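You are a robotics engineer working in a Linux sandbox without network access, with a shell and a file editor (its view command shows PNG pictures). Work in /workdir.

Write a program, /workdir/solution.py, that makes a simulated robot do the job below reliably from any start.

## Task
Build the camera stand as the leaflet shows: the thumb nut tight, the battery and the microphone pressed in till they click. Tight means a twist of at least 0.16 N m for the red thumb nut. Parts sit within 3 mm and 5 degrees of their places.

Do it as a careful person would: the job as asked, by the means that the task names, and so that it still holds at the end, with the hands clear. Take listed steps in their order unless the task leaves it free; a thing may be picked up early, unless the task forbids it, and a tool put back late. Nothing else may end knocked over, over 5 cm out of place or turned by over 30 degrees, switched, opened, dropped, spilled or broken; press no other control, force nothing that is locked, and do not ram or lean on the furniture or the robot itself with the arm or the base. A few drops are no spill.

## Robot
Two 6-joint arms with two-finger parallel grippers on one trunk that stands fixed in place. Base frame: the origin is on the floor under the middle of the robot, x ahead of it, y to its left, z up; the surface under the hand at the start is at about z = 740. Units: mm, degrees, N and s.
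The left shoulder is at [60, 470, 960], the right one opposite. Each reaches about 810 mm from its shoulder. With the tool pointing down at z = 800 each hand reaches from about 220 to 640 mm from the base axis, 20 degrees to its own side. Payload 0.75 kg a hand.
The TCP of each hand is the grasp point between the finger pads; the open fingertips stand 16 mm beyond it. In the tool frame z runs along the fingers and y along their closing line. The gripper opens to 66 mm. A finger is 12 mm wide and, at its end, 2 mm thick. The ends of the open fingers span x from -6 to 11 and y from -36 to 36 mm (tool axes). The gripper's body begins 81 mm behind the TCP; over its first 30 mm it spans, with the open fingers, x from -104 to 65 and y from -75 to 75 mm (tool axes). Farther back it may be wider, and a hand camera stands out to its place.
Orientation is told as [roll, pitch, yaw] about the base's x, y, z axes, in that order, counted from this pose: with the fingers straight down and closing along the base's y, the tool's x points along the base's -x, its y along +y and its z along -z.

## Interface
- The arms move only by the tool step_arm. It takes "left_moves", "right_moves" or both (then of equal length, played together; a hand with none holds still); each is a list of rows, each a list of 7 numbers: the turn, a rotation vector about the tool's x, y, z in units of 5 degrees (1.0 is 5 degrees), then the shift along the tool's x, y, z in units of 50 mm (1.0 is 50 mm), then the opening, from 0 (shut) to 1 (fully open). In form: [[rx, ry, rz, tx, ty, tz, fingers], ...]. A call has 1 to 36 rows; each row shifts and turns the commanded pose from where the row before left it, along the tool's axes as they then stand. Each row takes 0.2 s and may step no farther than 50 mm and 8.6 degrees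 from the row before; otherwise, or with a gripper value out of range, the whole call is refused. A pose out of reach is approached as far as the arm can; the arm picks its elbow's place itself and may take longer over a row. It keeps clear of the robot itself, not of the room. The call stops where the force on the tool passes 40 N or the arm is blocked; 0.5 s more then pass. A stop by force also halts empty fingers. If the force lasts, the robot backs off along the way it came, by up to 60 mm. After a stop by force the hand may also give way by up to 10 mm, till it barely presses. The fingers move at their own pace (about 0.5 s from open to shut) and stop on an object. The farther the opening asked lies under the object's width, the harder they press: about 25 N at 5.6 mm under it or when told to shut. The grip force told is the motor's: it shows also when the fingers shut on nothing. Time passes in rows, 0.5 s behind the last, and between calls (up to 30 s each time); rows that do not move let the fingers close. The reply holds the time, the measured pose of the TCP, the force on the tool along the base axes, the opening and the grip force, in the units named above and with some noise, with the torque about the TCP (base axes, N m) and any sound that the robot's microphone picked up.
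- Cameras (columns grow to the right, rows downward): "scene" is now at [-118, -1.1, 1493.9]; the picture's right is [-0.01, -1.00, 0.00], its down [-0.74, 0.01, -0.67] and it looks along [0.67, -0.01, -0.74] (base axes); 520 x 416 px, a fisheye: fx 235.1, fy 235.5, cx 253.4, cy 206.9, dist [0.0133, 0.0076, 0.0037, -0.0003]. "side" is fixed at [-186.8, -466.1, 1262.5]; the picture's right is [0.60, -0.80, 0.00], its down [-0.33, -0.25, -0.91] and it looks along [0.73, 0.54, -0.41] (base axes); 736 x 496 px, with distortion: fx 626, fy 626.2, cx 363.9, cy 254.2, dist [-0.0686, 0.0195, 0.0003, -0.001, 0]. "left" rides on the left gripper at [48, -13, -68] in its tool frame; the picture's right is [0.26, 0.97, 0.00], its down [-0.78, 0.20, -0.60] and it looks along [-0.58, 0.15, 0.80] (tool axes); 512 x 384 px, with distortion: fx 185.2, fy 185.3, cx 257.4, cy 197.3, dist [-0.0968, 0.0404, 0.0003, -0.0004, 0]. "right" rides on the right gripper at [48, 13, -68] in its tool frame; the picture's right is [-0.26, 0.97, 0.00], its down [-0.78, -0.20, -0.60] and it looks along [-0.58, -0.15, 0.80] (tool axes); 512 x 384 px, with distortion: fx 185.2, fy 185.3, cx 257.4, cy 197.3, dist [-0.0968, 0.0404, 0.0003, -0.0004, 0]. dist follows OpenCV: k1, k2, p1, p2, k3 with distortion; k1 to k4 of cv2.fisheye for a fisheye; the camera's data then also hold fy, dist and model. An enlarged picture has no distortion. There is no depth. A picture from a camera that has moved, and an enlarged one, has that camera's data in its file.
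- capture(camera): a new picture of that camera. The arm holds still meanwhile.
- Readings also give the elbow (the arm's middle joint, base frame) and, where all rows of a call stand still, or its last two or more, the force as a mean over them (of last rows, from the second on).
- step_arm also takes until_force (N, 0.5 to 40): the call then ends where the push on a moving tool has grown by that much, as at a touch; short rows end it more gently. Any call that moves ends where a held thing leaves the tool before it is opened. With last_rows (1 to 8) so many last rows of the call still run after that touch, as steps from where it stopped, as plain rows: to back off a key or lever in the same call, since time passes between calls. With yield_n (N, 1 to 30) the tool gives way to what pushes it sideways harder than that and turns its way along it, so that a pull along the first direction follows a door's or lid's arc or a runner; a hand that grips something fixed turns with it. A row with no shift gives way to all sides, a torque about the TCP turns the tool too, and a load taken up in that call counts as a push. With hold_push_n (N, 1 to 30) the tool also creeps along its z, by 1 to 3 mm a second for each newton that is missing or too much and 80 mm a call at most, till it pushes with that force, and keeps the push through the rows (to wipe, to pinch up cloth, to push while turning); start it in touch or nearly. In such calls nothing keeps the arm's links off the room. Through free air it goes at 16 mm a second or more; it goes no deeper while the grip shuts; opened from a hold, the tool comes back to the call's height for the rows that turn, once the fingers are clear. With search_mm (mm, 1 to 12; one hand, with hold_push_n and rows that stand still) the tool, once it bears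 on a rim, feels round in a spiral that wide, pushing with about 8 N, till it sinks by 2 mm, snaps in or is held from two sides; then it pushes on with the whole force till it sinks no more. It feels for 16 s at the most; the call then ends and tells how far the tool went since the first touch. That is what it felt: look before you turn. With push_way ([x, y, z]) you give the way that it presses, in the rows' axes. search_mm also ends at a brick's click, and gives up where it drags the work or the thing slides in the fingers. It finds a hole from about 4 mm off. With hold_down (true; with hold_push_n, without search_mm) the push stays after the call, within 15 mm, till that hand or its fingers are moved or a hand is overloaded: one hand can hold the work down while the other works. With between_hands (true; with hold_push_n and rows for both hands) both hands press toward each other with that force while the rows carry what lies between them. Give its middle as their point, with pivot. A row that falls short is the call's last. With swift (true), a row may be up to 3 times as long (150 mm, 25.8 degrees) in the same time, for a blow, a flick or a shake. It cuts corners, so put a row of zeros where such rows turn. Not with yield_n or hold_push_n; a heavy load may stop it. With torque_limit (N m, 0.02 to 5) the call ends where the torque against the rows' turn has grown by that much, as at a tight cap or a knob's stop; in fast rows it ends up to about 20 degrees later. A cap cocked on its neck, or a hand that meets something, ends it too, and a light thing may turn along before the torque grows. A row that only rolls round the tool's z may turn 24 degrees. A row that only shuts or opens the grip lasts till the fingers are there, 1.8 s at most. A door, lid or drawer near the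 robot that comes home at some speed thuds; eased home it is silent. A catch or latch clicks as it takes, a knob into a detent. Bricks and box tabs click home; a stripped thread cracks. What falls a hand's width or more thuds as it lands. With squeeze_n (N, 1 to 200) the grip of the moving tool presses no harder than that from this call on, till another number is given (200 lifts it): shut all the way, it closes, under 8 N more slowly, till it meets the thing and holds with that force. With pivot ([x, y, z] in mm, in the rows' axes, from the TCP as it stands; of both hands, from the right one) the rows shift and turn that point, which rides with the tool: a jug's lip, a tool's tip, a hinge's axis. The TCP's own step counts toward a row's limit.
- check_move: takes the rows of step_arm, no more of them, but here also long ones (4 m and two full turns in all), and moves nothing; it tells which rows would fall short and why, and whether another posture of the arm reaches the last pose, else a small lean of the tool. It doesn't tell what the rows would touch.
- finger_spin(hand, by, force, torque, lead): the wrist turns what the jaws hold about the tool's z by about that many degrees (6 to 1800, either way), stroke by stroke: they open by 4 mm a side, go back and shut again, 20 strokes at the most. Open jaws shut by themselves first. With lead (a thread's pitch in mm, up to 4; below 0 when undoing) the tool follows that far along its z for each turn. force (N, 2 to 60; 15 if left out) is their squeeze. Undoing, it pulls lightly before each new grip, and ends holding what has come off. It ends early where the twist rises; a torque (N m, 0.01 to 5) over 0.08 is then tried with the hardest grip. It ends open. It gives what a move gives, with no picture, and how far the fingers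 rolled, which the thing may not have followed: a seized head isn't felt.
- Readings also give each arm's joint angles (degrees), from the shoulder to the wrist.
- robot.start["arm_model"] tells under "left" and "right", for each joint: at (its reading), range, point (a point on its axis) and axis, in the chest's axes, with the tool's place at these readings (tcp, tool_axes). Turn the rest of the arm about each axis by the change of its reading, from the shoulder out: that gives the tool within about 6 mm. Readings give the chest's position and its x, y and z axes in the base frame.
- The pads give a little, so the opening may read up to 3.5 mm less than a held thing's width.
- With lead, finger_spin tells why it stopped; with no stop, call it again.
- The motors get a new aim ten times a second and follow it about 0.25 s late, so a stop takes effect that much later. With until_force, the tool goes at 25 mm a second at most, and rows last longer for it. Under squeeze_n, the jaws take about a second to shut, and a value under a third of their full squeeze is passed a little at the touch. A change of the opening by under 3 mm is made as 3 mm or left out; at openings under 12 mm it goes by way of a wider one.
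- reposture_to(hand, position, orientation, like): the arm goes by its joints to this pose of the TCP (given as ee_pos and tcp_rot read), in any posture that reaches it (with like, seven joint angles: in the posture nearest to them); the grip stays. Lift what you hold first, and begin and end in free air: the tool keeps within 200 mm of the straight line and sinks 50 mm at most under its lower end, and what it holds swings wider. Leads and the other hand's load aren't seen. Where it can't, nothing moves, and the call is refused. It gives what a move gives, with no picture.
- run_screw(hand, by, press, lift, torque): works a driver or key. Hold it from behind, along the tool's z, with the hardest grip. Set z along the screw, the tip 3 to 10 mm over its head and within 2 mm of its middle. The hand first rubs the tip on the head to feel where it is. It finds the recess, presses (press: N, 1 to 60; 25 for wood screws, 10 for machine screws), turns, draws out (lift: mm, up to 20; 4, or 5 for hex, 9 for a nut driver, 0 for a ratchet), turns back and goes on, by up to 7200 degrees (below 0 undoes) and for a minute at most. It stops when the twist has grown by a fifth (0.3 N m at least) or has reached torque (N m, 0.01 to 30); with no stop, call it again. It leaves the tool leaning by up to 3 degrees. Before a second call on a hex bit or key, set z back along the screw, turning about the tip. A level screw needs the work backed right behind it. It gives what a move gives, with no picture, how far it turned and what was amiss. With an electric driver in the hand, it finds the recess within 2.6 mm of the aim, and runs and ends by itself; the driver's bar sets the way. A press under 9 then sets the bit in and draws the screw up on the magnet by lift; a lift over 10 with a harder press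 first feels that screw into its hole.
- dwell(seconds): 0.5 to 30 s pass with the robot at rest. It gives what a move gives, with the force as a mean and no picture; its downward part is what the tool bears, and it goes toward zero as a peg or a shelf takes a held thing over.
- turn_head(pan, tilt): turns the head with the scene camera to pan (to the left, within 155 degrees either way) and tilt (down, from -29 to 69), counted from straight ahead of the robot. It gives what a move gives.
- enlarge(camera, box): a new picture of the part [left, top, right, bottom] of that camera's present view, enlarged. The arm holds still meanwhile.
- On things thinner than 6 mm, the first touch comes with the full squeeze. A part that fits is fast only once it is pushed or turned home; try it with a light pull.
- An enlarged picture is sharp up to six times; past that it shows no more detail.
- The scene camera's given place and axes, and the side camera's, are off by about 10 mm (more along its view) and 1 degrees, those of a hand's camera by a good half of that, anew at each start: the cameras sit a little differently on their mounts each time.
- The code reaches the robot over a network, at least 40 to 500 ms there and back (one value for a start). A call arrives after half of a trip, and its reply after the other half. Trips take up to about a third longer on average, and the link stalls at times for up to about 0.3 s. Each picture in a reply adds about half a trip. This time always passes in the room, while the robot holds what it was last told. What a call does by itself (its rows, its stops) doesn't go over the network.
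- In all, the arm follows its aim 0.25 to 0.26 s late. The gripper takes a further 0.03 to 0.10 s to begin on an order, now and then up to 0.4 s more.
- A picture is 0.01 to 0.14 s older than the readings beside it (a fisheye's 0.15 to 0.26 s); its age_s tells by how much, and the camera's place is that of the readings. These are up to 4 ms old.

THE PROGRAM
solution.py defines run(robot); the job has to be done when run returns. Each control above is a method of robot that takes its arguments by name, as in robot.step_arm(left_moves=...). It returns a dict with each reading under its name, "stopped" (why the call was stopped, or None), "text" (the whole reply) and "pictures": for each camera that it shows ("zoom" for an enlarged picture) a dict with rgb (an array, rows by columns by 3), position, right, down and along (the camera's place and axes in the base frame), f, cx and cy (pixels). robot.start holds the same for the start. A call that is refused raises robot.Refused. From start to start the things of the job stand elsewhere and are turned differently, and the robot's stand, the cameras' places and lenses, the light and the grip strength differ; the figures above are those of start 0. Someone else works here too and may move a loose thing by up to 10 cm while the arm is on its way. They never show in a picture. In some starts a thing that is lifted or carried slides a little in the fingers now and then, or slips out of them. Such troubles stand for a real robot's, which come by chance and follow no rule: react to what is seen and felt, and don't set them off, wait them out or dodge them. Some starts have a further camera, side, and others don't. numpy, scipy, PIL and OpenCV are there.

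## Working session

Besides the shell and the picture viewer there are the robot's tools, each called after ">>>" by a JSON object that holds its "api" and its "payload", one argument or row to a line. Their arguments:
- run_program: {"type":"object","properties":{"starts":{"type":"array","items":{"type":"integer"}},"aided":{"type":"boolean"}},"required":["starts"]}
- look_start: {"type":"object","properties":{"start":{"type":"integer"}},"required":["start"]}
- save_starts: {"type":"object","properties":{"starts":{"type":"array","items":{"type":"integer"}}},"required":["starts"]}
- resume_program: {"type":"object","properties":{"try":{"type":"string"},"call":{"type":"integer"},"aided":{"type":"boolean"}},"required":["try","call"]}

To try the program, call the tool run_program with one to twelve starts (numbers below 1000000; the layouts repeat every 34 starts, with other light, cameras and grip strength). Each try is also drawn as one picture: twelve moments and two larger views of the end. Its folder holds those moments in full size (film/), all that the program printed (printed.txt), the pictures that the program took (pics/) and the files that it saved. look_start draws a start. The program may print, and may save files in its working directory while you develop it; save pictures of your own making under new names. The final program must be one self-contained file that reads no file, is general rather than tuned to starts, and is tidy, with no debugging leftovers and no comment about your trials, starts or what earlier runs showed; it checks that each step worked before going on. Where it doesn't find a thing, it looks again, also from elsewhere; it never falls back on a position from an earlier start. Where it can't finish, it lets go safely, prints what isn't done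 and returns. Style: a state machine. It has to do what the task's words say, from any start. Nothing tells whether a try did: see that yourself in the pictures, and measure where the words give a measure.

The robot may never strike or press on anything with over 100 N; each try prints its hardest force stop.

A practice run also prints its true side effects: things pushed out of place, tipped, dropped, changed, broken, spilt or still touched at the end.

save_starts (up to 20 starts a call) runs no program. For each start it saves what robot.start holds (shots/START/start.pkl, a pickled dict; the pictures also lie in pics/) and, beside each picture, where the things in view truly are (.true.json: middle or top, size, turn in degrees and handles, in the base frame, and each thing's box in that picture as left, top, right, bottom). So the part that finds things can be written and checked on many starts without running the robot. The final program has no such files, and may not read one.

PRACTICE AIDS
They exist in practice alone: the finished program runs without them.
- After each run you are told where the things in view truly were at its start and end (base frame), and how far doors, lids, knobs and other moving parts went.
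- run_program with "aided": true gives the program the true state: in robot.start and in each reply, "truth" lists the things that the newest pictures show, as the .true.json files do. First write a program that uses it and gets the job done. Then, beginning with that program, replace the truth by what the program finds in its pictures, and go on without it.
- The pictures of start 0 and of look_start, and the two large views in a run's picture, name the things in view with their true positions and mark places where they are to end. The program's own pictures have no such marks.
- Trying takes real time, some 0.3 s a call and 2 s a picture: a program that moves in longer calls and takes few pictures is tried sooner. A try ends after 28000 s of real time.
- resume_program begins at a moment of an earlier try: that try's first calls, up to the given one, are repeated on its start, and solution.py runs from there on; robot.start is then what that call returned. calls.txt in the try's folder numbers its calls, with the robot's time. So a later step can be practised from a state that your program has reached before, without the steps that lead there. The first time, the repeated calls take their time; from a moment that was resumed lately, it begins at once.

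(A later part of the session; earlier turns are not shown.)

```bash
cd /workdir; cat src/80_job.py
```

```text
# ---------------------------------------------------------------- the job

PARKED = np.array([-45.0, -26, 115, 0, 88, 0])
TRIES, SETBACKS = 16, 80
EASIEST_FIRST = "column", "ring light", "arm", "camera", "battery", "thumb nut", "microphone", "counterweight"
HOVER = 3.5
# The nut: its pitch, the length of its thread and the last stretch of it (degrees), and the twist that it gets.
PITCH, THREAD, CAREFUL_FROM, TIGHT = 1.25, 2160.0, 90.0, 0.2
# Where, beside the measured seat, a part is tried again when it does not go in.
HOPS = [(0, 0)] * 3 + [r * rot_z(a)[:2, 0] for r, n in ((1.4, 4), (2.6, 7)) for a in np.arange(n) * 360 / n]
# Places that a hand looks at when the head camera does not find a part.
LOOKOUTS = [(40, -450), (40, 450), (130, 330), (130, -330), (130, 120), (130, -120), (-130, -400), (-130, 400),
            (-150, -130), (-150, 130), (-20, -250), (-20, 250)]


class Job:
    """The state machine. Each state is a method that does one step and names the next."""

    def __init__(self, robot):
        self.rig = Rig(robot)
        self.arms = self.rig.arms
        self.kit = make_kit()
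        self.parts = list(self.kit.values())
        self.planner = Planner(self.parts, self.arms)
        self.barred = {part: [] for part in self.parts}
        self.tries, self.searches = dict.fromkeys(self.parts, 0), dict.fromkeys(self.parts, 0)
        self.foot = self.parts[0]
        self.foot.pose, self.foot.seated = self.foot.seat, True
        self.part = self.move = self.grip = None
        self.setbacks, self.to_turn, self.ink = 0, THREAD, np.zeros(4)

    def run(self):
        state = self.start
        while state:
            try:
                state = state()
            except (Setback, np.linalg.LinAlgError) as setback:
                print(f"Setback: {setback}.")
                self.setbacks += 1
                state = self.recover if self.setbacks < SETBACKS + 5 else None
        for part in self.parts:
            if not part.seated:
                print(f"Not done: the {part.name} is not fitted.")

    # ------------------------------------------------------------ what is where

    def things(self, *but):
        """The poses of the parts that have been found, by part."""
        return {part: part.pose for part in self.parts if part.pose is not None and part not in but}

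    def relief(self, *but):
        return Relief(self.things(*but), self.move.room if self.move else ROOM)

    def bodies(self, *but):
        """The board and the parts; in a fit, those of the stand move with what carries them."""
        return {None: BOARD, **{part: Body(part.mesh, pose, part.chain() if part.seated else (), part.seated)
                                for part, pose in self.things(*but).items()}}

    def stand_play(self, centre):
        return {part: carried(part.play, part.pose, centre) for part in self.parts if part.seated}

    def hand_views(self, arm, points):
        """The whole picture of a hand's camera and one of these points enlarged, without the fingers."""
        views = [self.rig.hand_view(arm), self.rig.hand_view(arm, apply(inv(arm.pose), points))]
        for view in views:
            view.cover(fingers_mesh(arm.width), np.eye(4), view.f / 70)
            view.pose = arm.pose @ view.pose
        return views

    def views_at_stand(self, arm, pose):
        """What the hand's camera and the head's show of the part at a pose, and of what it goes on."""
        focus = np.r_[apply(pose, self.part.corners), cube(pose[:3, 3] - 10 * UP, 22)]
        scene = self.rig.scene_view(np.r_[focus, cube(pose[:3, 3], 45)])
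        scene.cover(gripper_mesh(arm.width), arm.pose, scene.f / 300)
        return self.hand_views(arm, focus) + [scene]

    def locate(self, arm, views, bodies, centre, priors=None, searched=()):
        """Fits the bodies to the views, and corrects the arm's calibration by what is fixed among them."""
        H, doubt = arm.calibration.forecast(arm.q, centre)
        priors = {"hand": doubt, "scene": spread(0.5, 0.1), **self.stand_play(centre), **(priors or {})}
        fit = Fit(views, list(bodies.values()), priors, centre).solve("hand", *searched)
        if fit.matched(BOARD)[0] > 0.3 or fit.matched()[0] > 0.4:
            arm.calibration.learn(H, doubt, *fit.found("hand"))
        return fit

    def look_at_held(self):
        """Measures how the part sits in the jaws; gives the pose that it is to take."""
        arm, part, final = self.move.arm, self.part, self.move.final
        pose = arm.pose @ self.grip
        views = self.views_at_stand(arm, pose) if final else self.hand_views(arm, apply(pose, part.corners))
        slid = twist_between(inv(self.move.grasp), self.grip, PINCH) * [1, 0, 1, 0, 1, 0]
        guess, best = twist(slid, PINCH) @ inv(self.move.grasp), (0.0, None, None)
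        for mm, degrees in ((2.5, 4), (7, 15)):
            bodies = self.bodies(part)
            held = bodies[part] = Body(part.mesh, arm.pose @ guess, ("hand", "grip"))
            doubt = spread((mm, 0.8, mm), (part.sway, degrees, 0.8))
            priors = {"grip": carried(doubt, arm.pose @ shift(*PINCH), pose[:3, 3])}
            fit = self.locate(arm, views, bodies, pose[:3, 3], priors, ("grip",) + part.chain()[1:-1] * final)
            if fit.matched(held)[0] > best[0]:
                target = bodies[part.base].pose @ part.seat if final else self.move.target
                best = fit.matched(held)[0], inv(arm.pose) @ held.pose, target
            if best[0] > 0.5:
                break
        if best[0] < 0.25:
            raise Setback(f"the {part.name} is not seen in the jaws")
        self.grip = best[1]
        return part.nearest_twin(best[2], self.move.target)

    def look_closely(self, arm, doubt):
        """Measures the part with a hand's camera; tells whether it is about where it was taken to be."""
        part, bodies = self.part, self.bodies(self.part)
        views = self.hand_views(arm, cube(part.middle(), min(part.radius, 70) + 10))
        self.locate(arm, views, bodies, part.middle())
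        others = scenery(bodies)
        views = [view.looking_for(part, others) for view in views]
        score, pose = weigh(part, part.pose, views, others, doubt)
        hidden = colour_match(part, part.pose, views, others)[1] < 0.6
        enough = 2 * FAINT if hidden else FAINT
        flat = laid_flat(part, pose if score > enough else part.pose, views[0].pose[:3, 3])
        if flat is not None:
            H, hand = arm.calibration.forecast(arm.q, part.middle(flat))
            body = Body(part.mesh, flat, ("part",))
            priors = {"hand": hand, "part": spread((3, 3, 0.3), (0.4, 0.4, 5))}
            fit = Fit(views, [body] + others, priors, part.middle(flat)).solve("part")
            flat_score = weigh(part, body.pose, views, others, spread(0.1, 0.1))[0]
            if flat_score > max(enough, 0.85 * score):
                arm.calibration.learn(H, hand, *fit.found("hand"))
                score, pose = flat_score, body.pose
        if score > enough:
            part.pose = part.nearest_twin(pose, part.pose)
            if part.name == "battery":
                part.pose = label_up(part, part.pose, views, others, self.ink)
        return score > enough or hidden

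    def look_at_seat(self, arm):
        """Measures the part where it was let go on the stand; gives its pose relative to its seat."""
        part, bodies = self.part, self.bodies()
        views = self.views_at_stand(arm, part.pose)
        self.locate(arm, views, bodies, part.pose[:3, 3], searched=part.chain()[1:-1])
        seat = part.nearest_twin(bodies[part.base].pose @ part.seat, part.pose)
        del bodies[part]
        guesses = seat, part.pose, seat @ shift(z=(inv(seat) @ part.pose)[2, 3])
        score, pose = best_of(weigh(part, pose, views, scenery(bodies), spread(1.5, 1.5)) for pose in guesses)
        if score < FAINT:
            raise Setback(f"the {part.name} is not seen in its place")
        part.pose = part.nearest_twin(pose, part.pose)
        return inv(seat) @ part.nearest_twin(pose, seat)

    def track(self, part, views):
        """Checks by the head camera's views that a part is where it was, and else looks for it all over."""
        others = scenery(self.bodies(part))
        views, score = [view.looking_for(part, others) for view in views], 0.0
        if part.pose is not None:
            score = weigh(part, part.pose, views, others, spread(2, 3))[0]
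            if score > LIKELY or colour_match(part, part.pose, views, others)[1] < 0.5:
                return
        better, pose = find(part, views, others, self.barred[part])
        if POSSIBLE < better < SURE:
            close = self.rig.scene_view(cube(part.middle(pose), part.radius + 30)).looking_for(part, others)
            better, pose = best_of([(0.9 * better, pose), find(part, [close], others, self.barred[part])])
        if not (part.seated or part.threaded):
            if better > max(score + 0.1, POSSIBLE, 0.3 - 0.05 * self.searches[part]):
                part.pose = pose
        elif better > max(SURE, score + 0.25) and np.linalg.norm(part.middle(pose) - part.middle()) > 8:
            print(f"The {part.name} has come off.")
            part.pose, part.threaded = pose, False
            for other in self.parts:
                other.seated &= part not in other.chain()

    # ------------------------------------------------------------ ways of moving

    def travel(self, arm, goal, relief):
        """Takes an arm, with what it holds, to these joint positions."""
        load = None if self.grip is None else apply(self.grip, np.r_[self.part.dabs, self.part.corners[::3]])
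        arm.regain_aim()
        arm.follow(relief.route(arm, goal, arm.width, load))

    def park(self, arm):
        if not arm.parked:
            self.travel(arm, PARKED, self.relief())
            arm.lose_aim()
            arm.parked = True

    def make_way_for(self, arm):
        self.park(self.arms[1 - self.arms.index(arm)])

    def holding(self):
        width = self.move.width
        return self.grip is not None and max(width - 5, EMPTY) < self.move.arm.width < width + 2.5

    def check_hold(self):
        if not self.holding():
            raise Setback(f"the jaws do not hold the {self.part.name}")

    def opening(self, tool):
        """How wide the jaws can be round the part, at this pose of the tool."""
        play = self.relief(self.part).play(tool[None], self.move.width)[0]
        return min(self.move.width + max(play, PLAYS[0]), FULL_OPENING)

    def let_go(self, arm):
        """Opens the jaws and draws them back."""
        arm.ease()
        arm.grip(max(arm.width + 4, self.opening(arm.pose)))
        self.grip = None
        arm.line(arm.pose @ shift(z=-BACK_OFF))

    def height(self, target):
        """How far the held part is above a pose."""
        return (inv(target) @ self.move.arm.pose @ self.grip)[2, 3]

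    def tool_for(self, target, height):
        return target @ shift(z=height) @ inv(self.grip)

    def bring(self, target, height, slack=1.0):
        """Brings the held part to a height above a pose."""
        self.move.arm.move(self.tool_for(target, height), self.grip[:3, 3], slack)

    def lower(self, target, touch):
        """Lowers the held part till it is held up; till the first touch it is steered toward the target."""
        arm, tip = self.move.arm, self.grip[:3, 3]
        aim, height, lag = arm.rest, self.height(target), 0.0
        while lag < 6 and height > -3:
            down, lead = arm.downward(tip)
            pace = 1.5 if abs(height - touch) < 5 else 2.5
            aim = aim + pace * down
            if height > touch + 0.7:
                aim += 0.6 * arm.steer(arm.error(self.tool_for(target, height), tip), tip)
            arm.command([aim + lead] * 2)
            height, before = self.height(target), height
            lag = max(0.0, lag + pace - 0.2 - (before - height))
        return height

    def wiggle(self, target, force):
        """Rubs and twists the held part a little with the wrist, while pressing on it."""
        arm, tip = self.move.arm, self.grip[:3, 3]
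        down, lead = arm.downward(tip)
        aim = arm.at_ease(arm.q) + 2 * down + lead + arm.strain(-force * UP, tip)
        aim += arm.steer(arm.error(self.tool_for(target, self.height(target)), tip), tip)
        rubs = [arm.steer([1.5 * np.cos(a), 1.5 * np.sin(a), 0, 0, 0, 2.5 * np.sin(a / 2)], tip)
                for a in np.arange(1, 13) * np.pi / 3]
        arm.command([aim + rub for rub in rubs] + [aim] * 2)
        return self.height(target)

    def stroke(self, grasp, push, most=340):
        """Turns the nut clockwise as far as the arm can; gives the joints' path, and whether the nut is tight.

        The twist is the torque's rise, in the last few readings, over that at the same point of earlier strokes."""
        arm, part, begin = self.move.arm, self.part, self.part.pose

        def turned_by(angle):
            return begin @ frame(rot_z(-angle), np.multiply.outer(-angle / 360 * PITCH, UP))

        angles = np.arange(0.0, most, STROKE_STEP)
        free = can_turn(arm, turned_by(angles) @ grasp, self.relief(part))
        angles = angles[:3 + np.argmin(np.r_[free[3:], False])]
        path = arm.joints(turned_by(angles) @ grasp)
        lead = np.clip(np.gradient(path, axis=0) / 0.15, -1, 1) * arm.drag(path)
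        aims = arm.at_ease(path) + lead + arm.strain(-push * UP, PINCH, path)
        earlier, angle, rises = np.array(self.move.torques).reshape(-1, 2), 0.0, np.zeros(4)
        while angle < angles[-1] and rises.mean() < TIGHT:
            step = min(2.5 if self.to_turn < CAREFUL_FROM or rises[-1] > 0.15 else 30.0, angles[-1] - angle)
            ticks = angle + step * np.minimum(np.arange(1, step / STROKE_STEP + 2) * STROKE_STEP / step, 1)
            arm.command(np.array([np.interp(ticks, angles, joint) for joint in aims.T]).T)
            angle, self.to_turn = angle + step, self.to_turn - step
            part.pose = turned_by(angle)
            alike = earlier[np.abs(earlier[:, 0] - angle) < 31]
            usual = np.average(alike[:, 1], weights=32 - np.abs(alike[:, 0] - angle)) if len(alike) else 0.06
            rises = np.r_[rises[1:], arm.upright_torque - usual]
            if rises[-1] < 0.1:
                self.move.torques.append((angle, arm.upright_torque))
        return path, rises.mean() >= TIGHT

    # ------------------------------------------------------------ states: getting to know the table

    def start(self):
        """Clears the head camera's view and finds the board."""
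        for arm in self.arms:
            arm.regain_aim()
            arm.follow(np.linspace(arm.q, PARKED, 30), speed=35)
            arm.parked = True
        self.rig.face_table()
        for half in (160, 200, 130):
            picture = self.rig.enlarged("scene", np.array([[260 - half, 208], [260 + half, 208]]))
            view = View(picture, camera_pose(picture))
            if find_board(view, list(self.bodies().values())):
                self.rig.base = view.pose @ inv(camera_pose(picture))
                self.table_views(spread(4, 0.4))
                for arm in self.arms:
                    arm.calibration.base = self.rig.base
                self.kit["column"].pose = shift(*COLUMN_HOLDER, MAT)
                return self.calibrate
        print("The board was not found.")
        return None

    def table_views(self, doubt):
        """Three enlarged views that cover the table; they also correct the head camera's pose."""
        views = [self.rig.scene_view(cube((10, y, 15), (250, 190, 15))) for y in (330, 0, -330)]
        priors = {"scene": doubt, **self.stand_play(np.zeros(3))}
        fit = Fit(views, list(self.bodies().values()), priors, np.zeros(3), count=600).solve("scene")
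        self.rig.base = fit.motion("scene") @ self.rig.base
        return views

    def follow_foot(self, views):
        """Brings the stand's pose up to date if its foot has been shifted on the mat."""
        foot, best = self.foot, (0.0, self.foot.pose)
        for mm, degrees in ((2, 1), (12, 8), (45, 12)):
            bodies, prior = self.bodies(), {foot: spread((mm, mm, 0.05), (0.05, 0.05, degrees))}
            score = Fit(views, list(bodies.values()), prior, foot.middle()).solve(foot, foot).matched(bodies[foot])[0]
            if score > best[0] + 0.08:
                best = score, bodies[foot].pose
            if best[0] > 0.55:
                break
        distance, angle = gap(foot.pose, best[1])
        if distance > 1.5 or angle > 0.6:
            motion = frame(rot_z(log_rot(best[1][:3, :3])[2]), best[1][:3, 3] * [1, 1, 0]) @ inv(foot.pose)
            for part in self.parts:
                if part.seated or part.threaded:
                    part.pose = motion @ part.pose

    def calibrate(self):
        """Each hand looks at its fingertips and at the board from a few poses."""
        relief = self.relief()
        for arm in self.arms:
            arm.opening = 44.0
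            looks, tips = [], []
            for x, y, tilt, roll in ((-60, 230, 10, 0), (-50, 130, 30, 50), (-40, 130, 30, -50)):
                spot = np.array([x, -y * arm.side, 170.0])
                way = np.degrees(np.arctan2(*(spot - arm.shoulder)[1::-1]))
                R = rot_z(way) @ rot_y(-tilt) @ np.diag([-1.0, 1, -1]) @ rot_z(roll)
                self.travel(arm, np.clip(arm.joints(frame(R, spot)), *JOINT_RANGE), relief)
                looks.append((arm.q, self.rig.hand_view(arm)))
                tips.append(self.rig.hand_view(arm, cube((3, 0, 2), (20, 45, 20))))
            fit = Fit(tips, [Body(fingertips_mesh(arm.width), np.eye(4))], {"hand": spread(4.5, 0.4)},
                      arm.camera[:3, 3]).solve("hand").solve("hand")
            arm.mount_error = fit.motion("hand")
            for q, view in looks:
                view.pose = arm.mount_error @ view.pose
                view.cover(fingers_mesh(arm.width), np.eye(4), 3)
                view.pose = arm.calibration.pose(q) @ view.pose
                H, doubt = arm.calibration.forecast(q, view.pose[:3, 3])
                fit = Fit([view], [BOARD, Body(self.foot.mesh, self.foot.pose)], {"hand": doubt}, view.pose[:3, 3],
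                          count=500).solve("hand").solve("hand")
                if fit.matched()[0] > 0.35:
                    arm.calibration.learn(H, doubt, *fit.found("hand"))
                arm.calibration.moved(60)
            self.park(arm)
        return self.survey

    def survey(self):
        """With both hands out of the way, checks what is built and finds what is not."""
        for arm in self.arms:
            self.park(arm)
        self.move = None
        views = self.table_views(spread(0.5, 0.1))
        self.follow_foot(views)
        for name in EASIEST_FIRST:
            self.track(self.kit[name], views)
        waiting = [part for part in self.parts if not part.seated]
        if not waiting or self.tries[waiting[0]] >= TRIES or self.setbacks >= SETBACKS:
            return None
        self.part = next((part for part in waiting if part.pose is None and not self.searches[part]), waiting[0])
        return self.take_nut if self.part.threaded else self.search if self.part.pose is None else self.plan

    def search(self):
        """Looks for a part with the hands' cameras; each search looks from other sides and is less choosy."""
        part, relief, earlier = self.part, self.relief(), self.searches[self.part]
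        self.tries[part] += 1
        self.searches[part] += 1
        for x, y in LOOKOUTS if part.pose is None else [part.middle()[:2]] + LOOKOUTS:
            arm = self.arms[0 if y > 0 else 1]
            q = lookout(arm, np.array([x, y, 15.0]), (0, 50, -50)[earlier % 3], relief)
            if q is None:
                continue
            self.make_way_for(arm)
            arm.opening = FULL_OPENING
            self.travel(arm, q, relief)
            views, bodies = self.hand_views(arm, cube((x, y, 15), (90, 90, 15))), self.bodies(part)
            self.locate(arm, views, bodies, np.array([x, y, 15.0]))
            others = scenery(bodies)
            score, pose = find(part, [views[1].looking_for(part, others)], others, self.barred[part])
            if score > max(0.45 - 0.05 * earlier * (part.pose is None), 0.3):
                part.pose = pose
                return self.survey
        del self.barred[part][:1]
        raise Setback(f"the {part.name} is not to be seen")

    # ------------------------------------------------------------ states: moving a part

    def plan(self):
        """Chooses the next pick and place; where there is none, the part that is due gets a closer look."""
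        self.tries[self.part] += 1
        self.move = self.planner.next_move(self.part, self.things())
        if self.move is None:
            print(f"No hand can bring the {self.part.name} to its place from where it seems to lie.")
            return self.search
        self.part = self.move.part
        self.make_way_for(self.move.arm)
        return self.reach

    def reach(self):
        """Goes to just before the part, and closes in on it by looking from close by."""
        arm, part, planned = self.move.arm, self.part, self.part.pose
        arm.opening = self.opening(part.pose @ self.move.grasp)
        self.travel(arm, arm.joints(part.pose @ self.move.grasp @ shift(z=-BACK_OFF)), self.relief())
        for back, doubt in ((25, spread(5, 6)), (0, spread(1.5, 2))):
            if not self.look_closely(arm, doubt):
                self.barred[part].append(part.middle())
                part.pose = None
                raise Setback(f"the {part.name} is not where it was")
            distance, angle = gap(planned @ self.move.grasp, part.pose @ self.move.grasp)
            if distance > 20 or angle > 15:
                raise Setback(f"the {part.name} lies otherwise than it seemed")
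            arm.move(part.pose @ self.move.grasp @ shift(z=-back), slack=4 if back else 1.5)
        return self.grasp

    def grasp(self):
        arm, part = self.move.arm, self.part
        arm.grip(0)
        self.barred[part] = self.barred[part] + [part.middle()] if arm.width < EMPTY else []
        self.grip, part.pose = inv(self.move.grasp), None
        self.check_hold()
        arm.line(shift(z=part.rise) @ arm.pose)
        self.check_hold()
        return self.carry

    def carry(self):
        arm, part = self.move.arm, self.part
        above = part.travel + 25 if self.move.final else 40
        self.travel(arm, arm.joints(self.tool_for(self.move.target, above)), self.relief())
        self.check_hold()
        self.move.target = self.look_at_held()
        tool = self.tool_for(self.move.target, 0)
        if self.relief().clearance(tool[None], *gripper_points(round(arm.width)))[0] < -3 \
                or discomfort(arm.joints(tool)) > 1e3 and discomfort(arm.joints(self.move.target @ self.move.grasp)) < 1:
            raise Setback(f"the {part.name} has slid too far in the jaws")
        return self.fit if self.move.final else self.lay

    def lay(self):
        """Sets the part down on the mat, to take it anew."""
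        target = self.move.target
        self.bring(target, 5, slack=3)
        self.lower(target, 0)
        self.part.pose = target
        self.let_go(self.move.arm)
        return self.survey

    def fit(self):
        """Lines the part up over its seat and lowers it in; where it stands on the rim it hops aside."""
        part = self.part
        self.bring(self.move.target, part.travel + 14, slack=3)
        self.rig.clicked = False
        for number, hop in enumerate(HOPS):
            self.bring(shift(*hop) @ self.move.target, part.travel + HOVER, slack=2)
            self.check_hold()
            if number < 3 or number % 4 == 3:
                self.move.target = self.look_at_held()
            target = shift(*hop) @ self.move.target
            self.bring(target, part.travel + HOVER - 0.5)
            height = self.lower(target, part.travel)
            if height > part.travel - part.entry:
                height = self.wiggle(target, 2)
            if height < part.travel - part.entry:
                self.move.target = target
                return {"click": self.press, "thread": self.start_thread}.get(part.fastening, self.sink)
        raise Setback(f"the {part.name} does not go in")

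    def sink(self):
        """Works a part that has entered its seat all the way down."""
        target = self.move.target
        for force in (3, 4, 6, 8):
            if self.height(target) > 1.5 and self.lower(target, np.inf) > 1.5:
                self.wiggle(target, force)
        return self.release

    def press(self):
        """Presses ever harder till the part clicks."""
        arm, tip = self.move.arm, self.grip[:3, 3]
        down, lead = arm.downward(tip)
        aim = arm.at_ease(arm.q) + 3 * down + lead
        for force in range(4, 42, 3):
            arm.command([aim + arm.strain(-force * UP, tip)] * 3)
            if self.rig.clicked:
                arm.command([arm.rest] * 2)
                return self.release
            if np.linalg.norm(arm.force) > 35 or self.height(self.move.target) < -6:
                break
        arm.ease()
        raise Setback(f"the {self.part.name} does not click")

    def start_thread(self):
        """Gives the nut its first stroke under a light push, and lets it stand on the thread."""
        part, arm = self.part, self.move.arm
        part.pose = self.move.target @ shift(z=self.height(self.move.target))
        self.to_turn = THREAD
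        self.stroke(inv(self.grip), push=2.0, most=95)
        part.threaded = self.height(self.move.target) < part.travel - 1
        if not part.threaded:
            raise Setback(f"the {part.name} does not take the thread")
        self.let_go(arm)
        return self.take_nut

    def take_nut(self):
        """Goes to the threaded nut with the grasp that makes the longest strokes."""
        part = self.part
        part.pose = shift(*part.pose[:3, 3])
        self.tries[part] += 1
        self.move = self.planner.strokes(part, self.things())
        arm, part.pose = self.move.arm, self.move.target
        self.make_way_for(arm)
        arm.opening = STROKE_OPENING + 6
        self.travel(arm, arm.joints(part.pose @ self.move.grasp @ shift(z=-BACK_OFF)), self.relief())
        arm.line(part.pose @ self.move.grasp @ shift(z=-20))
        return self.screw

    def screw(self):
        """Looks how far the nut has come, and gives it about a turn more, stroke by stroke."""
        part, move, arm = self.part, self.move, self.move.arm
        offset = self.look_at_seat(arm)[:3, 3]
        if np.hypot(*offset[:2]) > 4 or offset[2] > part.travel + 2:
            raise Setback(f"the {part.name} is not on its thread")
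        self.to_turn = np.clip(self.to_turn, *((offset[2] + np.array([-1.5, 1.0])) * 360 / PITCH))
        move.looks += 1
        if move.looks > 14:
            raise Setback(f"the {part.name} does not get tight")
        begin, enough = frame(move.target[:3, :3], part.pose[:3, 3]), self.to_turn - 360
        while self.to_turn > enough:
            part.pose = begin
            arm.move(begin @ move.grasp, slack=2.5)
            arm.grip(0)
            if arm.width < move.width - 5:
                raise Setback(f"the jaws have missed the {part.name}")
            path, tight = self.stroke(move.grasp, push=5.0)
            if tight:
                return self.release
            arm.ease()
            arm.grip(STROKE_OPENING)
            arm.follow(path[::-1], speed=40)
            begin = frame(begin[:3, :3], part.pose[:3, 3])
        return self.screw

    def release(self):
        """Lets go of the part and checks that it is in its place."""
        arm, part = self.move.arm, self.part
        if self.grip is not None:
            part.pose = arm.pose @ self.grip
        self.let_go(arm)
        distance, angle = gap(shift(*part.anchor), self.look_at_seat(arm) @ shift(*part.anchor))
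        if distance > 3 or angle > 4:
            raise Setback(f"the {part.name} does not sit right")
        part.pose, part.seated = part.place(), True
        return self.survey

    def recover(self):
        """Puts down what is held, or draws the empty hand back, and starts afresh."""
        move, part = self.move, self.part
        if move is None:
            return self.survey
        arm = move.arm
        move.failures += 1
        self.planner.blame(move)
        if self.holding() and not part.threaded and move.failures < 3:
            arm.ease()
            arm.line(shift(z=part.rise) @ arm.pose)
            self.move = self.planner.laying(move, inv(self.grip), self.things(part))
            self.move.failures = move.failures
            return self.carry
        if self.holding() and not part.threaded:
            self.lower(shift(z=-400) @ arm.pose @ self.grip, np.inf)
        if not arm.parked and move.failures < 5:
            self.let_go(arm)
        return self.survey


def run(robot):
    Job(robot).run()
```

```bash
cd /workdir; cat src/70_plan.py
```

```text
# ---------------------------------------------------------------- the gripper, and what is in its way

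FINGERTIP = 16.0
# The rail, the motor, the bracket and the camera: x, y and z ranges in the tool's frame.
HOUSING = np.array([[-26, 30, -75, 75, -105, -78], [-34, 22, -22, 22, -160, -105], [-106, -34, -23, 23, -142, -100],
                    [28, 68, -26, 26, -92, -60]], float)
# Room that is kept round the fingertips, the fingers, the housing and the arm's links.
ROOM, SNUG = (2.0, 6.0, 13.0, 48.0), (1.0, 3.0, 6.0, 42.0)
PLAYS = 6.0, 9.0, 13.0, 20.0
# How far a way may lead in toward the shoulder, and up, near its ends.
DETOURS = np.array([(0, 50), (0, 110), (0, 200), (70, 40), (70, 130), (150, 80), (150, 200)], float)
# The front edge of the robot's platform, with some room: x and z in the base frame.
PLATFORM = 198.0, 846.0
CELL, CORNER, CELLS = 2.0, np.array([-320.0, -700.0]), np.array([380, 700])


def finger_section(z, width):
    """The corners of a finger's cross-section at height z of the tool's frame."""
    back = FINGERTIP - max(z, -45)
    x0, x1, y0, y1 = -1.4 - 0.36 * back, 8.5 + 0.31 * back, 0.07 * back, 1.6 + 0.38 * back
    return rect((x1 - x0) / 2, (y1 - y0) / 2, z, (x0 + x1) / 2, (width + y0 + y1) / 2)


def fingers_mesh(width):
    mesh = Mesh()
    for side in (1, -1):
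        mesh.loft(BLACK, *[(finger_section(z, width) * [1, side, 1])[::side] for z in (-80, -45, -15, FINGERTIP)])
    return mesh


def fingertips_mesh(width):
    """The exact outline of the fingers' ends, by which a hand camera finds its place on the tool."""
    mesh = Mesh()
    root = np.array([[16.1, 16.5, -20], [-15, 14, -20], [-13.5, 3.26, -20], [18.3, 2.1, -20]])
    for side in (1, -1):
        sections = root + [0, width / 2, 0], finger_section(FINGERTIP, width)
        mesh.loft(BLACK, *[(section * [1, side, 1])[::side] for section in sections])
    keep = mesh.ends[:, :, 2].max(1) > 0
    mesh.ends, mesh.sides, mesh.sharp = mesh.ends[keep], mesh.sides[keep], np.zeros(keep.sum(), bool)
    return mesh


def gripper_mesh(width):
    mesh = fingers_mesh(width).lathe(BLACK, (40, -260), (40, -160), n=8)
    for box in HOUSING:
        mesh.box(BLACK, *box)
    return mesh


@functools.lru_cache(None)
def gripper_points(width):
    """Points on the gripper, each with the number of the room that it needs."""
    points, rooms = [], []
    for z in (16, 11, 6, 0, -7, -15, -25, -35, -45, -62):
        section = finger_section(z, width)
        section = np.r_[section, (section[[0, 2]] + section[[1, 3]]) / 2]
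        points += [section, section * [1, -1, 1]]
        rooms += [0 if z > -30 else 1] * 12
    for box in HOUSING:
        ticks = [np.linspace(a, b, int((b - a) / 26) + 2) for a, b in box.reshape(3, 2)]
        grid = np.array(list(itertools.product(ticks[0], ticks[1], box[4:])))
        points.append(grid)
        rooms += [2] * len(grid)
    points.append(np.array([[0, 0, -165], [0, 0, -200.0]]))
    return np.concatenate(points), np.array(rooms + [3, 3])


def fouls(points, width):
    """Whether any of these points of the tool's frame is in the way of jaws that close to this width."""
    x, y, z = points.T
    back = FINGERTIP - z
    hit = (back > -2) & (x > -2.5 - 0.36 * back) & (x < 9.5 + 0.31 * back) \
        & (np.abs(y) > width / 2 + 2 + 0.07 * back) & (np.abs(y) < width / 2 + 14 + 0.38 * back)
    for box in HOUSING:
        hit |= np.all((points > box[::2] - 12) & (points < box[1::2] + 12), 1)
    return hit.any()


class Relief:
    """The heights of all that stands on the table, widened by each of the rooms."""

    def __init__(self, things, room=ROOM):
        grid = CORNER + CELL * np.moveaxis(np.indices(CELLS), 0, -1)
        leaflet = np.clip((grid[..., 0] - 200) * 1.7, 0, 280) * (np.abs(grid[..., 1]) < 260)
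        top = np.maximum(ground(grid), leaflet).astype(np.float32)
        for part, pose in things.items():
            points = apply(pose, np.r_[part.skin, part.corners])
            np.maximum.at(top, self.cells(points), points[:, 2])
        discs = [cv2.getStructuringElement(cv2.MORPH_ELLIPSE, (2 * int(r / CELL) + 1,) * 2) for r in room]
        self.tops = np.array([cv2.dilate(top, disc) + 0.7 * r for disc, r in zip(discs, room)], np.float32)
        self.top = cv2.dilate(top, np.ones((3, 3), np.uint8))

    @staticmethod
    def cells(points):
        ij = np.clip((points[..., :2] - CORNER) / CELL + 0.5, 0, CELLS - 1).astype(int)
        return ij[..., 0], ij[..., 1]

    def clearance(self, poses, points, rooms):
        """For each pose, by how much these points clear what is under them."""
        poses = poses.astype(np.float32)
        placed = points.astype(np.float32) @ np.swapaxes(poses[:, :3, :3], 1, 2) + poses[:, None, :3, 3]
        return (placed[..., 2] - self.tops[(rooms,) + self.cells(placed)]).min(1)

    def play(self, tools, width):
        """For each pose of the tool, how much wider than width its jaws can come and go; 0 if it has no room."""
        plays = np.zeros(len(tools))
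        live = np.flatnonzero(self.clearance(tools, *gripper_points(round(width))) > 0)
        for play in PLAYS:
            points = gripper_points(round(min(width + play, FULL_OPENING)))
            for back in (0, 15, 40):
                live = live[self.clearance(tools[live] @ shift(z=-back), *points) > 0]
            plays[live] = play
        return plays

    def arm_clearance(self, arm, q, width, load=None):
        """The clearance of an arm at these joint positions, with the points of what it holds."""
        elbow, wrist, _ = arm.linkage.links(q)
        poses = arm.calibration.pose(q)
        points, rooms = gripper_points(round(width))
        if load is not None:
            points, rooms = np.r_[points, load], np.r_[rooms, np.ones(len(load), int)]
        forearm = wrist[:, None] + np.linspace(0, 1, 7)[:, None] * (elbow - wrist)[:, None]
        forearm = apply(arm.calibration.base, forearm)
        in_base = inv(arm.calibration.base) @ poses
        ahead, above = (in_base[:, k, :3] @ points.T + in_base[:, k, 3:] - edge for k, edge in zip((0, 2), PLATFORM))
        return np.min([self.clearance(poses, points, rooms),
                       (forearm[..., 2] - self.tops[(3,) + self.cells(forearm)] - 15).min(1),
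                       np.maximum(ahead, above + np.clip(ahead, -60, 0)).min(1)], 0)

    def route(self, arm, goal, width, load=None):
        """A path of joint positions to the goal that keeps clear of everything."""
        def detours(q):
            T = arm.linkage.forward(q)
            inward = unit((arm.linkage.shoulder - T[:3, 3]) * [1, 1, 0])
            moved = frame(p=DETOURS @ np.array([inward, UP])) @ T
            return [q, *np.clip(arm.linkage.inverse(moved), JOINT_RANGE[0] - 5, JOINT_RANGE[1] + 2)]

        wanted = min(30, self.arm_clearance(arm, np.array([arm.q, goal]), width, load).min() - 2)
        best = (-np.inf, None, None)
        for vias in itertools.product(detours(arm.q), detours(goal)):
            corners = [arm.q, *vias, goal]
            path = np.concatenate([np.linspace(a, b, int(np.abs(b - a).max() / 1.5) + 2)[1:]
                                   for a, b in zip(corners, corners[1:])])
            from_ends = np.minimum(np.abs(path - arm.q).max(1), np.abs(path - goal).max(1))
            clearance = self.arm_clearance(arm, path, width, load)
            short = np.minimum(wanted + 2.5 * from_ends, 40) - clearance
            score = -max(short.max(), 0) - 0.05 * len(path)
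            if score > best[0]:
                best = (score, path, clearance.min())
        if best[2] < min(wanted, 0) - 3:
            raise Setback(f"no free way for the {arm.name} arm")
        return best[1]


# ---------------------------------------------------------------- choosing grasps

BACK_OFF = 65.0
SHALLOW = 4.5
REGRASP_COST = 4.0
STROKE_STEP, STROKE_OPENING = 5, 44


def discomfort(q):
    """Grows as the joints near their limits or a singular posture; infinite beyond them."""
    margin = np.minimum(q - JOINT_RANGE[0], JOINT_RANGE[1] - q) / [10, 12, 25, 60, 25, 25]
    return np.where(margin.min(-1) < 0, np.inf, np.sum(np.maximum(1 - margin, 0) ** 2, -1))


class Grasps:
    """Ways to hold a part: poses[k, i] is the tool's pose in the part's frame, for its twin i."""

    def __init__(self, poses, widths, costs):
        self.poses, self.widths, self.costs = np.array(poses), np.array(widths), np.array(costs)

    @classmethod
    def of(cls, part):
        poses, widths, costs = [], [], []
        skin = np.r_[part.skin, part.corners]
        for (rank, (point, axis, width)), shy in itertools.product(enumerate(part.pinches), (0.0, SHALLOW)):
            for y, angle in itertools.product((axis, -axis), np.arange(0, 360, 5.0)):
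                z = exp_rot(angle * y) @ np.cross(y, np.eye(3)[int(abs(y[0]) > 0.5)])
                G = frame(np.c_[np.cross(y, z), y, z], point) @ shift(*-PINCH - shy * UP)
                known = poses and np.abs(np.array(poses) - G).max((2, 3)).min() < 1e-3
                if not known and not fouls(apply(inv(G), skin), width):
                    poses.append(part.twins @ G)
                    widths.append(width)
                    costs.append(0.3 * rank + (not 10 < width < 50) + 0.4 * shy)
        return cls(poses, widths, costs)

    def like(self, grasp):
        """Which of these grasps resemble that one."""
        return np.sum(self.poses[..., :3, :3] * grasp[:3, :3], (2, 3)).max(1) > 1 + 2 * np.cos(np.radians(20))

    def rate(self, arm, pose, relief, rise, play, steepest):
        """The cost of each grasp on the part at a pose, where the jaws should have this play; and its best twin."""
        tools = (pose @ self.poses).reshape(-1, 4, 4)
        kinds = np.repeat(np.arange(len(self.poses)), self.poses.shape[1])
        tilt = np.degrees(np.arccos(np.clip(-tools[:, 2, 2], -1, 1)))
        cost = np.where(tilt < steepest, (tilt / 45) ** 2 + 0.3 * (tools[:, 2, 0] > 0.1), np.inf)
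        for moved in (lambda T: T, lambda T: shift(z=rise) @ T, lambda T: T @ shift(z=-BACK_OFF)):
            live = np.flatnonzero(np.isfinite(cost))
            cost[live] += discomfort(arm.calibration.joints(moved(tools[live]), exact=False)) / 2
        for width in np.unique(self.widths):
            live = np.flatnonzero(np.isfinite(cost) & (self.widths[kinds] == width))
            plays = relief.play(tools[live], width)
            cost[live] += np.where(plays > 0, 1.2 * np.maximum(1 - plays / play, 0), np.inf)
            live = live[plays > 0]
            clear = np.minimum(*(relief.arm_clearance(arm, arm.joints(tools[live] @ shift(z=-back)), width)
                                 for back in (0, BACK_OFF)))
            cost[live] += np.where(clear < 0, np.inf, 0.5 * np.exp(-np.abs(clear) / 2))
        cost = cost.reshape(self.poses.shape[:2])
        return cost.min(1) + self.costs / 2, cost.argmin(1)


class Move:
    """One pick and place: the arm, its grasp and the jaws' width on the part, and where the part goes."""

    def __init__(self, part, arm, grasp, width, target, final, room, cost=0.0):
        self.part, self.arm, self.grasp, self.width = part, arm, grasp, width
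        self.target, self.final, self.room, self.cost = target, final, room, cost
        self.failures, self.looks, self.torques = 0, 0, []


def free_spots(part, arms, relief):
    """A few roomy places on the mat, within easy reach of one arm or of both."""
    def distance(taken):
        return CELL * cv2.distanceTransform(1 - taken.astype(np.uint8), cv2.DIST_L2, 5)[relief.cells(spots)]

    spots = np.array(list(itertools.product(np.arange(-120.0, 121, 10), np.arange(-360.0, 361, 10))))
    room, elbow_room = distance(relief.top != MAT), distance(relief.top > FOOT + 1)
    merit = np.minimum(elbow_room, 70) + np.minimum(room, part.sprawl + 15) - 1e4 * (room < 0.75 * part.sprawl + 6)
    far = np.array([np.linalg.norm(spots - arm.shoulder[:2], axis=1) for arm in arms])
    chosen = []
    for strain, count in ((np.abs(far[0] - 430), 2), (np.abs(far[1] - 430), 2), (far.max(0) - 560, 3)):
        score = merit - 0.4 * np.maximum(strain, 0)
        for _ in range(count):
            if score.max() > -5e3:
                chosen.append(spots[np.argmax(score)])
                score[np.linalg.norm(spots - chosen[-1], axis=1) < 45] = -np.inf
    return chosen


def resting_places(part, spots):
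    return [part.lying(up, yaw, *spot) for spot in spots for up in part.ups[:part.steady] for yaw in part.yaws(up, 30)]


def without(things, part):
    return {other: pose for other, pose in things.items() if other is not part}


class Planner:
    """Chooses the picks and places. It is given things: the poses of the parts, by part."""

    def __init__(self, parts, arms):
        self.parts, self.arms = parts, arms
        self.grasps = {part: Grasps.of(part) for part in parts}
        self.penalties = {part: np.zeros((2, len(self.grasps[part].poses))) for part in parts}

    def blame(self, move):
        """Makes a grasp that has failed, and those like it, dearer."""
        self.penalties[move.part][self.arms.index(move.arm)] += 0.7 * self.grasps[move.part].like(move.grasp)

    def rate(self, part, pose, relief, rise=40, play=20, steepest=60):
        """The costs and the best twins, by arm and grasp."""
        return np.array([self.grasps[part].rate(arm, pose, relief, rise, play, steepest) for arm in self.arms])

    def when_due(self, part, things):
        """The other things as they will be at a part's turn."""
        return {**without(things, part), **{other: other.place() for other in self.parts[:self.parts.index(part)]}}

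    def way(self, part, things, room=ROOM, aside=None):
        """The first move of a part's cheapest way to its seat, by way of the mat if need be.

        With aside, a list of spots, the part goes to one of them, to be taken from there at its turn."""
        relief = Relief(without(things, part), room)
        later = relief if aside is None else Relief(self.when_due(part, things), room)
        start, start_twins = self.rate(part, things[part], relief, part.rise, steepest=75).swapaxes(0, 1)
        start = start + self.penalties[part] + 3 * (room == SNUG)
        places, rated = [part.place()], [self.rate(part, part.place(), later, part.travel + 25, 9, 100)]
        if np.isfinite(start.min()) and (aside or (start + rated[0][:, 0]).min() > start.min() + REGRASP_COST):
            places += resting_places(part, aside or free_spots(part, self.arms, relief))
            rated += [self.rate(part, pose, later) for pose in places[1:]]
        costs = np.array(rated)[:, :, 0]
        to_go = np.r_[0, np.full(len(places) - 1, np.inf)]
        for _ in range(3):
            to_go[1:] = (costs[1:] + (costs + to_go[:, None, None]).min(0)).min((1, 2)) + REGRASP_COST
        if aside is not None:
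            to_go[0], rated = np.inf, rated[:1] + [self.rate(part, pose, relief) for pose in places[1:]]
        total = start + np.array(rated)[:, :, 0] + to_go[:, None, None]
        place, hand, kind = np.unravel_index(np.argmin(total), total.shape)
        grasps = self.grasps[part]
        grasp, there = grasps.poses[kind, [int(start_twins[hand, kind]), int(rated[place][hand, 1, kind])]]
        return Move(part, self.arms[hand], grasp, grasps.widths[kind], places[place] @ there @ inv(grasp),
                    bool(place == 0), room, total.min())

    def rescue(self, part, things):
        """The move that brings a part into the open, if the stand is going to shut it in."""
        for room in (ROOM, SNUG):
            now, later = (self.rate(part, things[part], Relief(others, room), part.rise, steepest=75)[:, 0].min()
                          for others in (without(things, part), self.when_due(part, things)))
            if later < min(now + REGRASP_COST / 2, np.inf) or self.penalties[part].max() > 2:
                break
            move = self.way(part, things, room, aside=free_spots(part, self.arms, Relief(things)))
            if move.cost < later + REGRASP_COST + 3:
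                return move
        return None

    def clearing(self, blocker, due, things):
        """The move that takes a part out of the way of the one that is due."""
        gain = self.way(due, without(things, blocker)).cost
        spots = [spot for spot in free_spots(blocker, self.arms, Relief(things)) if gain < 2 * REGRASP_COST
                 and self.way(due, {**things, blocker: blocker.lying(UP, 0, *spot)}).cost < gain + 1]
        move = self.way(blocker, things, aside=spots)
        move.cost += gain - 2
        return move

    def next_move(self, due, things):
        """The best move toward fitting the part that is due, or None."""
        waiting = [part for part in things if self.parts.index(part) > self.parts.index(due)]
        for part in waiting:
            if move := self.rescue(part, things):
                return move
        moves = [self.way(due, things)]
        if moves[0].cost > 2 * REGRASP_COST:
            moves.append(self.way(due, things, SNUG))
            moves += [self.clearing(part, due, things) for part in waiting
                      if min(np.linalg.norm(part.middle() - spot) for spot in (due.middle(), due.place()[:3, 3])) < 200]
        move = min(moves, key=lambda move: move.cost)
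        return move if np.isfinite(move.cost) else None

    def laying(self, move, grasp, things):
        """The easiest way to put a held part down on the mat."""
        part, arm, relief = move.part, move.arm, Relief(things, move.room)
        grasps = Grasps([part.twins @ grasp], [move.width], [0])
        places = resting_places(part, free_spots(part, [arm, arm], relief))
        rated = [grasps.rate(arm, place, relief, 40, 20, 85) for place in places]
        if not any(np.isfinite(cost[0]) for cost, _ in rated):
            raise Setback(f"there is no room to put the {part.name} down")
        best = np.argmin([cost[0] for cost, _ in rated])
        return Move(part, arm, grasp, move.width, places[best] @ part.twins[rated[best][1][0]], False, move.room)

    def strokes(self, nut, things):
        """The arm and the grasp that turn the nut farthest in one stroke."""
        relief, grasps, options = Relief(without(things, nut)), self.grasps[nut], []
        for (hand, arm), (kind, grasp) in itertools.product(enumerate(self.arms), enumerate(grasps.poses[:, 0])):
            tilt = angle_between(grasp[:3, 2], -UP)
            if tilt < 65 and not grasps.costs[kind]:
                span, begin = longest_stroke(arm, nut.pose, grasp, relief)
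                cost = (tilt / 90) ** 2 + 0.3 * self.penalties[nut][hand, kind] - np.log(span + 1)
                options += [Move(nut, arm, grasp, grasps.widths[kind], begin, True, ROOM, cost)] * int(span >= 20)
        if not options:
            raise Setback(f"no hand can turn the {nut.name}")
        return min(options, key=lambda move: move.cost)


def lookout(arm, spot, turn, relief):
    """Joint positions from which a hand's camera looks at a spot from the board's middle, or from so far aside."""
    heading = np.degrees(np.arctan2(spot[1], spot[0] + 60)) + turn
    poses = np.array([frame(rot_z(heading + aside) @ rot_y(180 - slant), spot) @ shift(z=-distance) @ frame(rot_z(roll))
                      @ frame(rot_x(-12)) @ inv(arm.camera) for aside, slant, distance, roll in itertools.product(
                          (0, -20, 20), (55, 45, 30), (230, 280), np.arange(0, 360, 20))])
    q = arm.joints(poses)
    cost = discomfort(q) + np.arange(len(q)) // 18 * 0.15 + 2 * (1 + poses[:, 2, 2])
    cost[relief.arm_clearance(arm, q, FULL_OPENING) < 25] = np.inf
    return q[np.argmin(cost)] if np.isfinite(cost.min()) else None


def can_turn(arm, tools, relief):
    """Which of a row of tool poses round the nut the arm can pass through, with its jaws open."""
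    q = arm.calibration.joints(tools, exact=False)
    free = (relief.clearance(tools, *gripper_points(STROKE_OPENING + 2)) > 0) & (discomfort(q) < 1.2) & (q[:, 2] > 36)
    free[1:] &= np.abs(np.diff(q, axis=0)).max(1) < 3 * STROKE_STEP
    return free


def longest_stroke(arm, nut, grasp, relief):
    """How far, at the most, this grasp can turn the nut clockwise; and the nut's pose where that stroke begins."""
    poses = nut @ frame(rot_z(np.arange(720, 0, -STROKE_STEP)))
    edges = np.flatnonzero(np.diff(np.r_[0, can_turn(arm, poses @ grasp, relief), 0])).reshape(-1, 2)
    if not len(edges):
        return 0.0, nut
    first, last = edges[np.argmax(edges[:, 1] - edges[:, 0])]
    return STROKE_STEP * (last - first - 1), poses[first]
```

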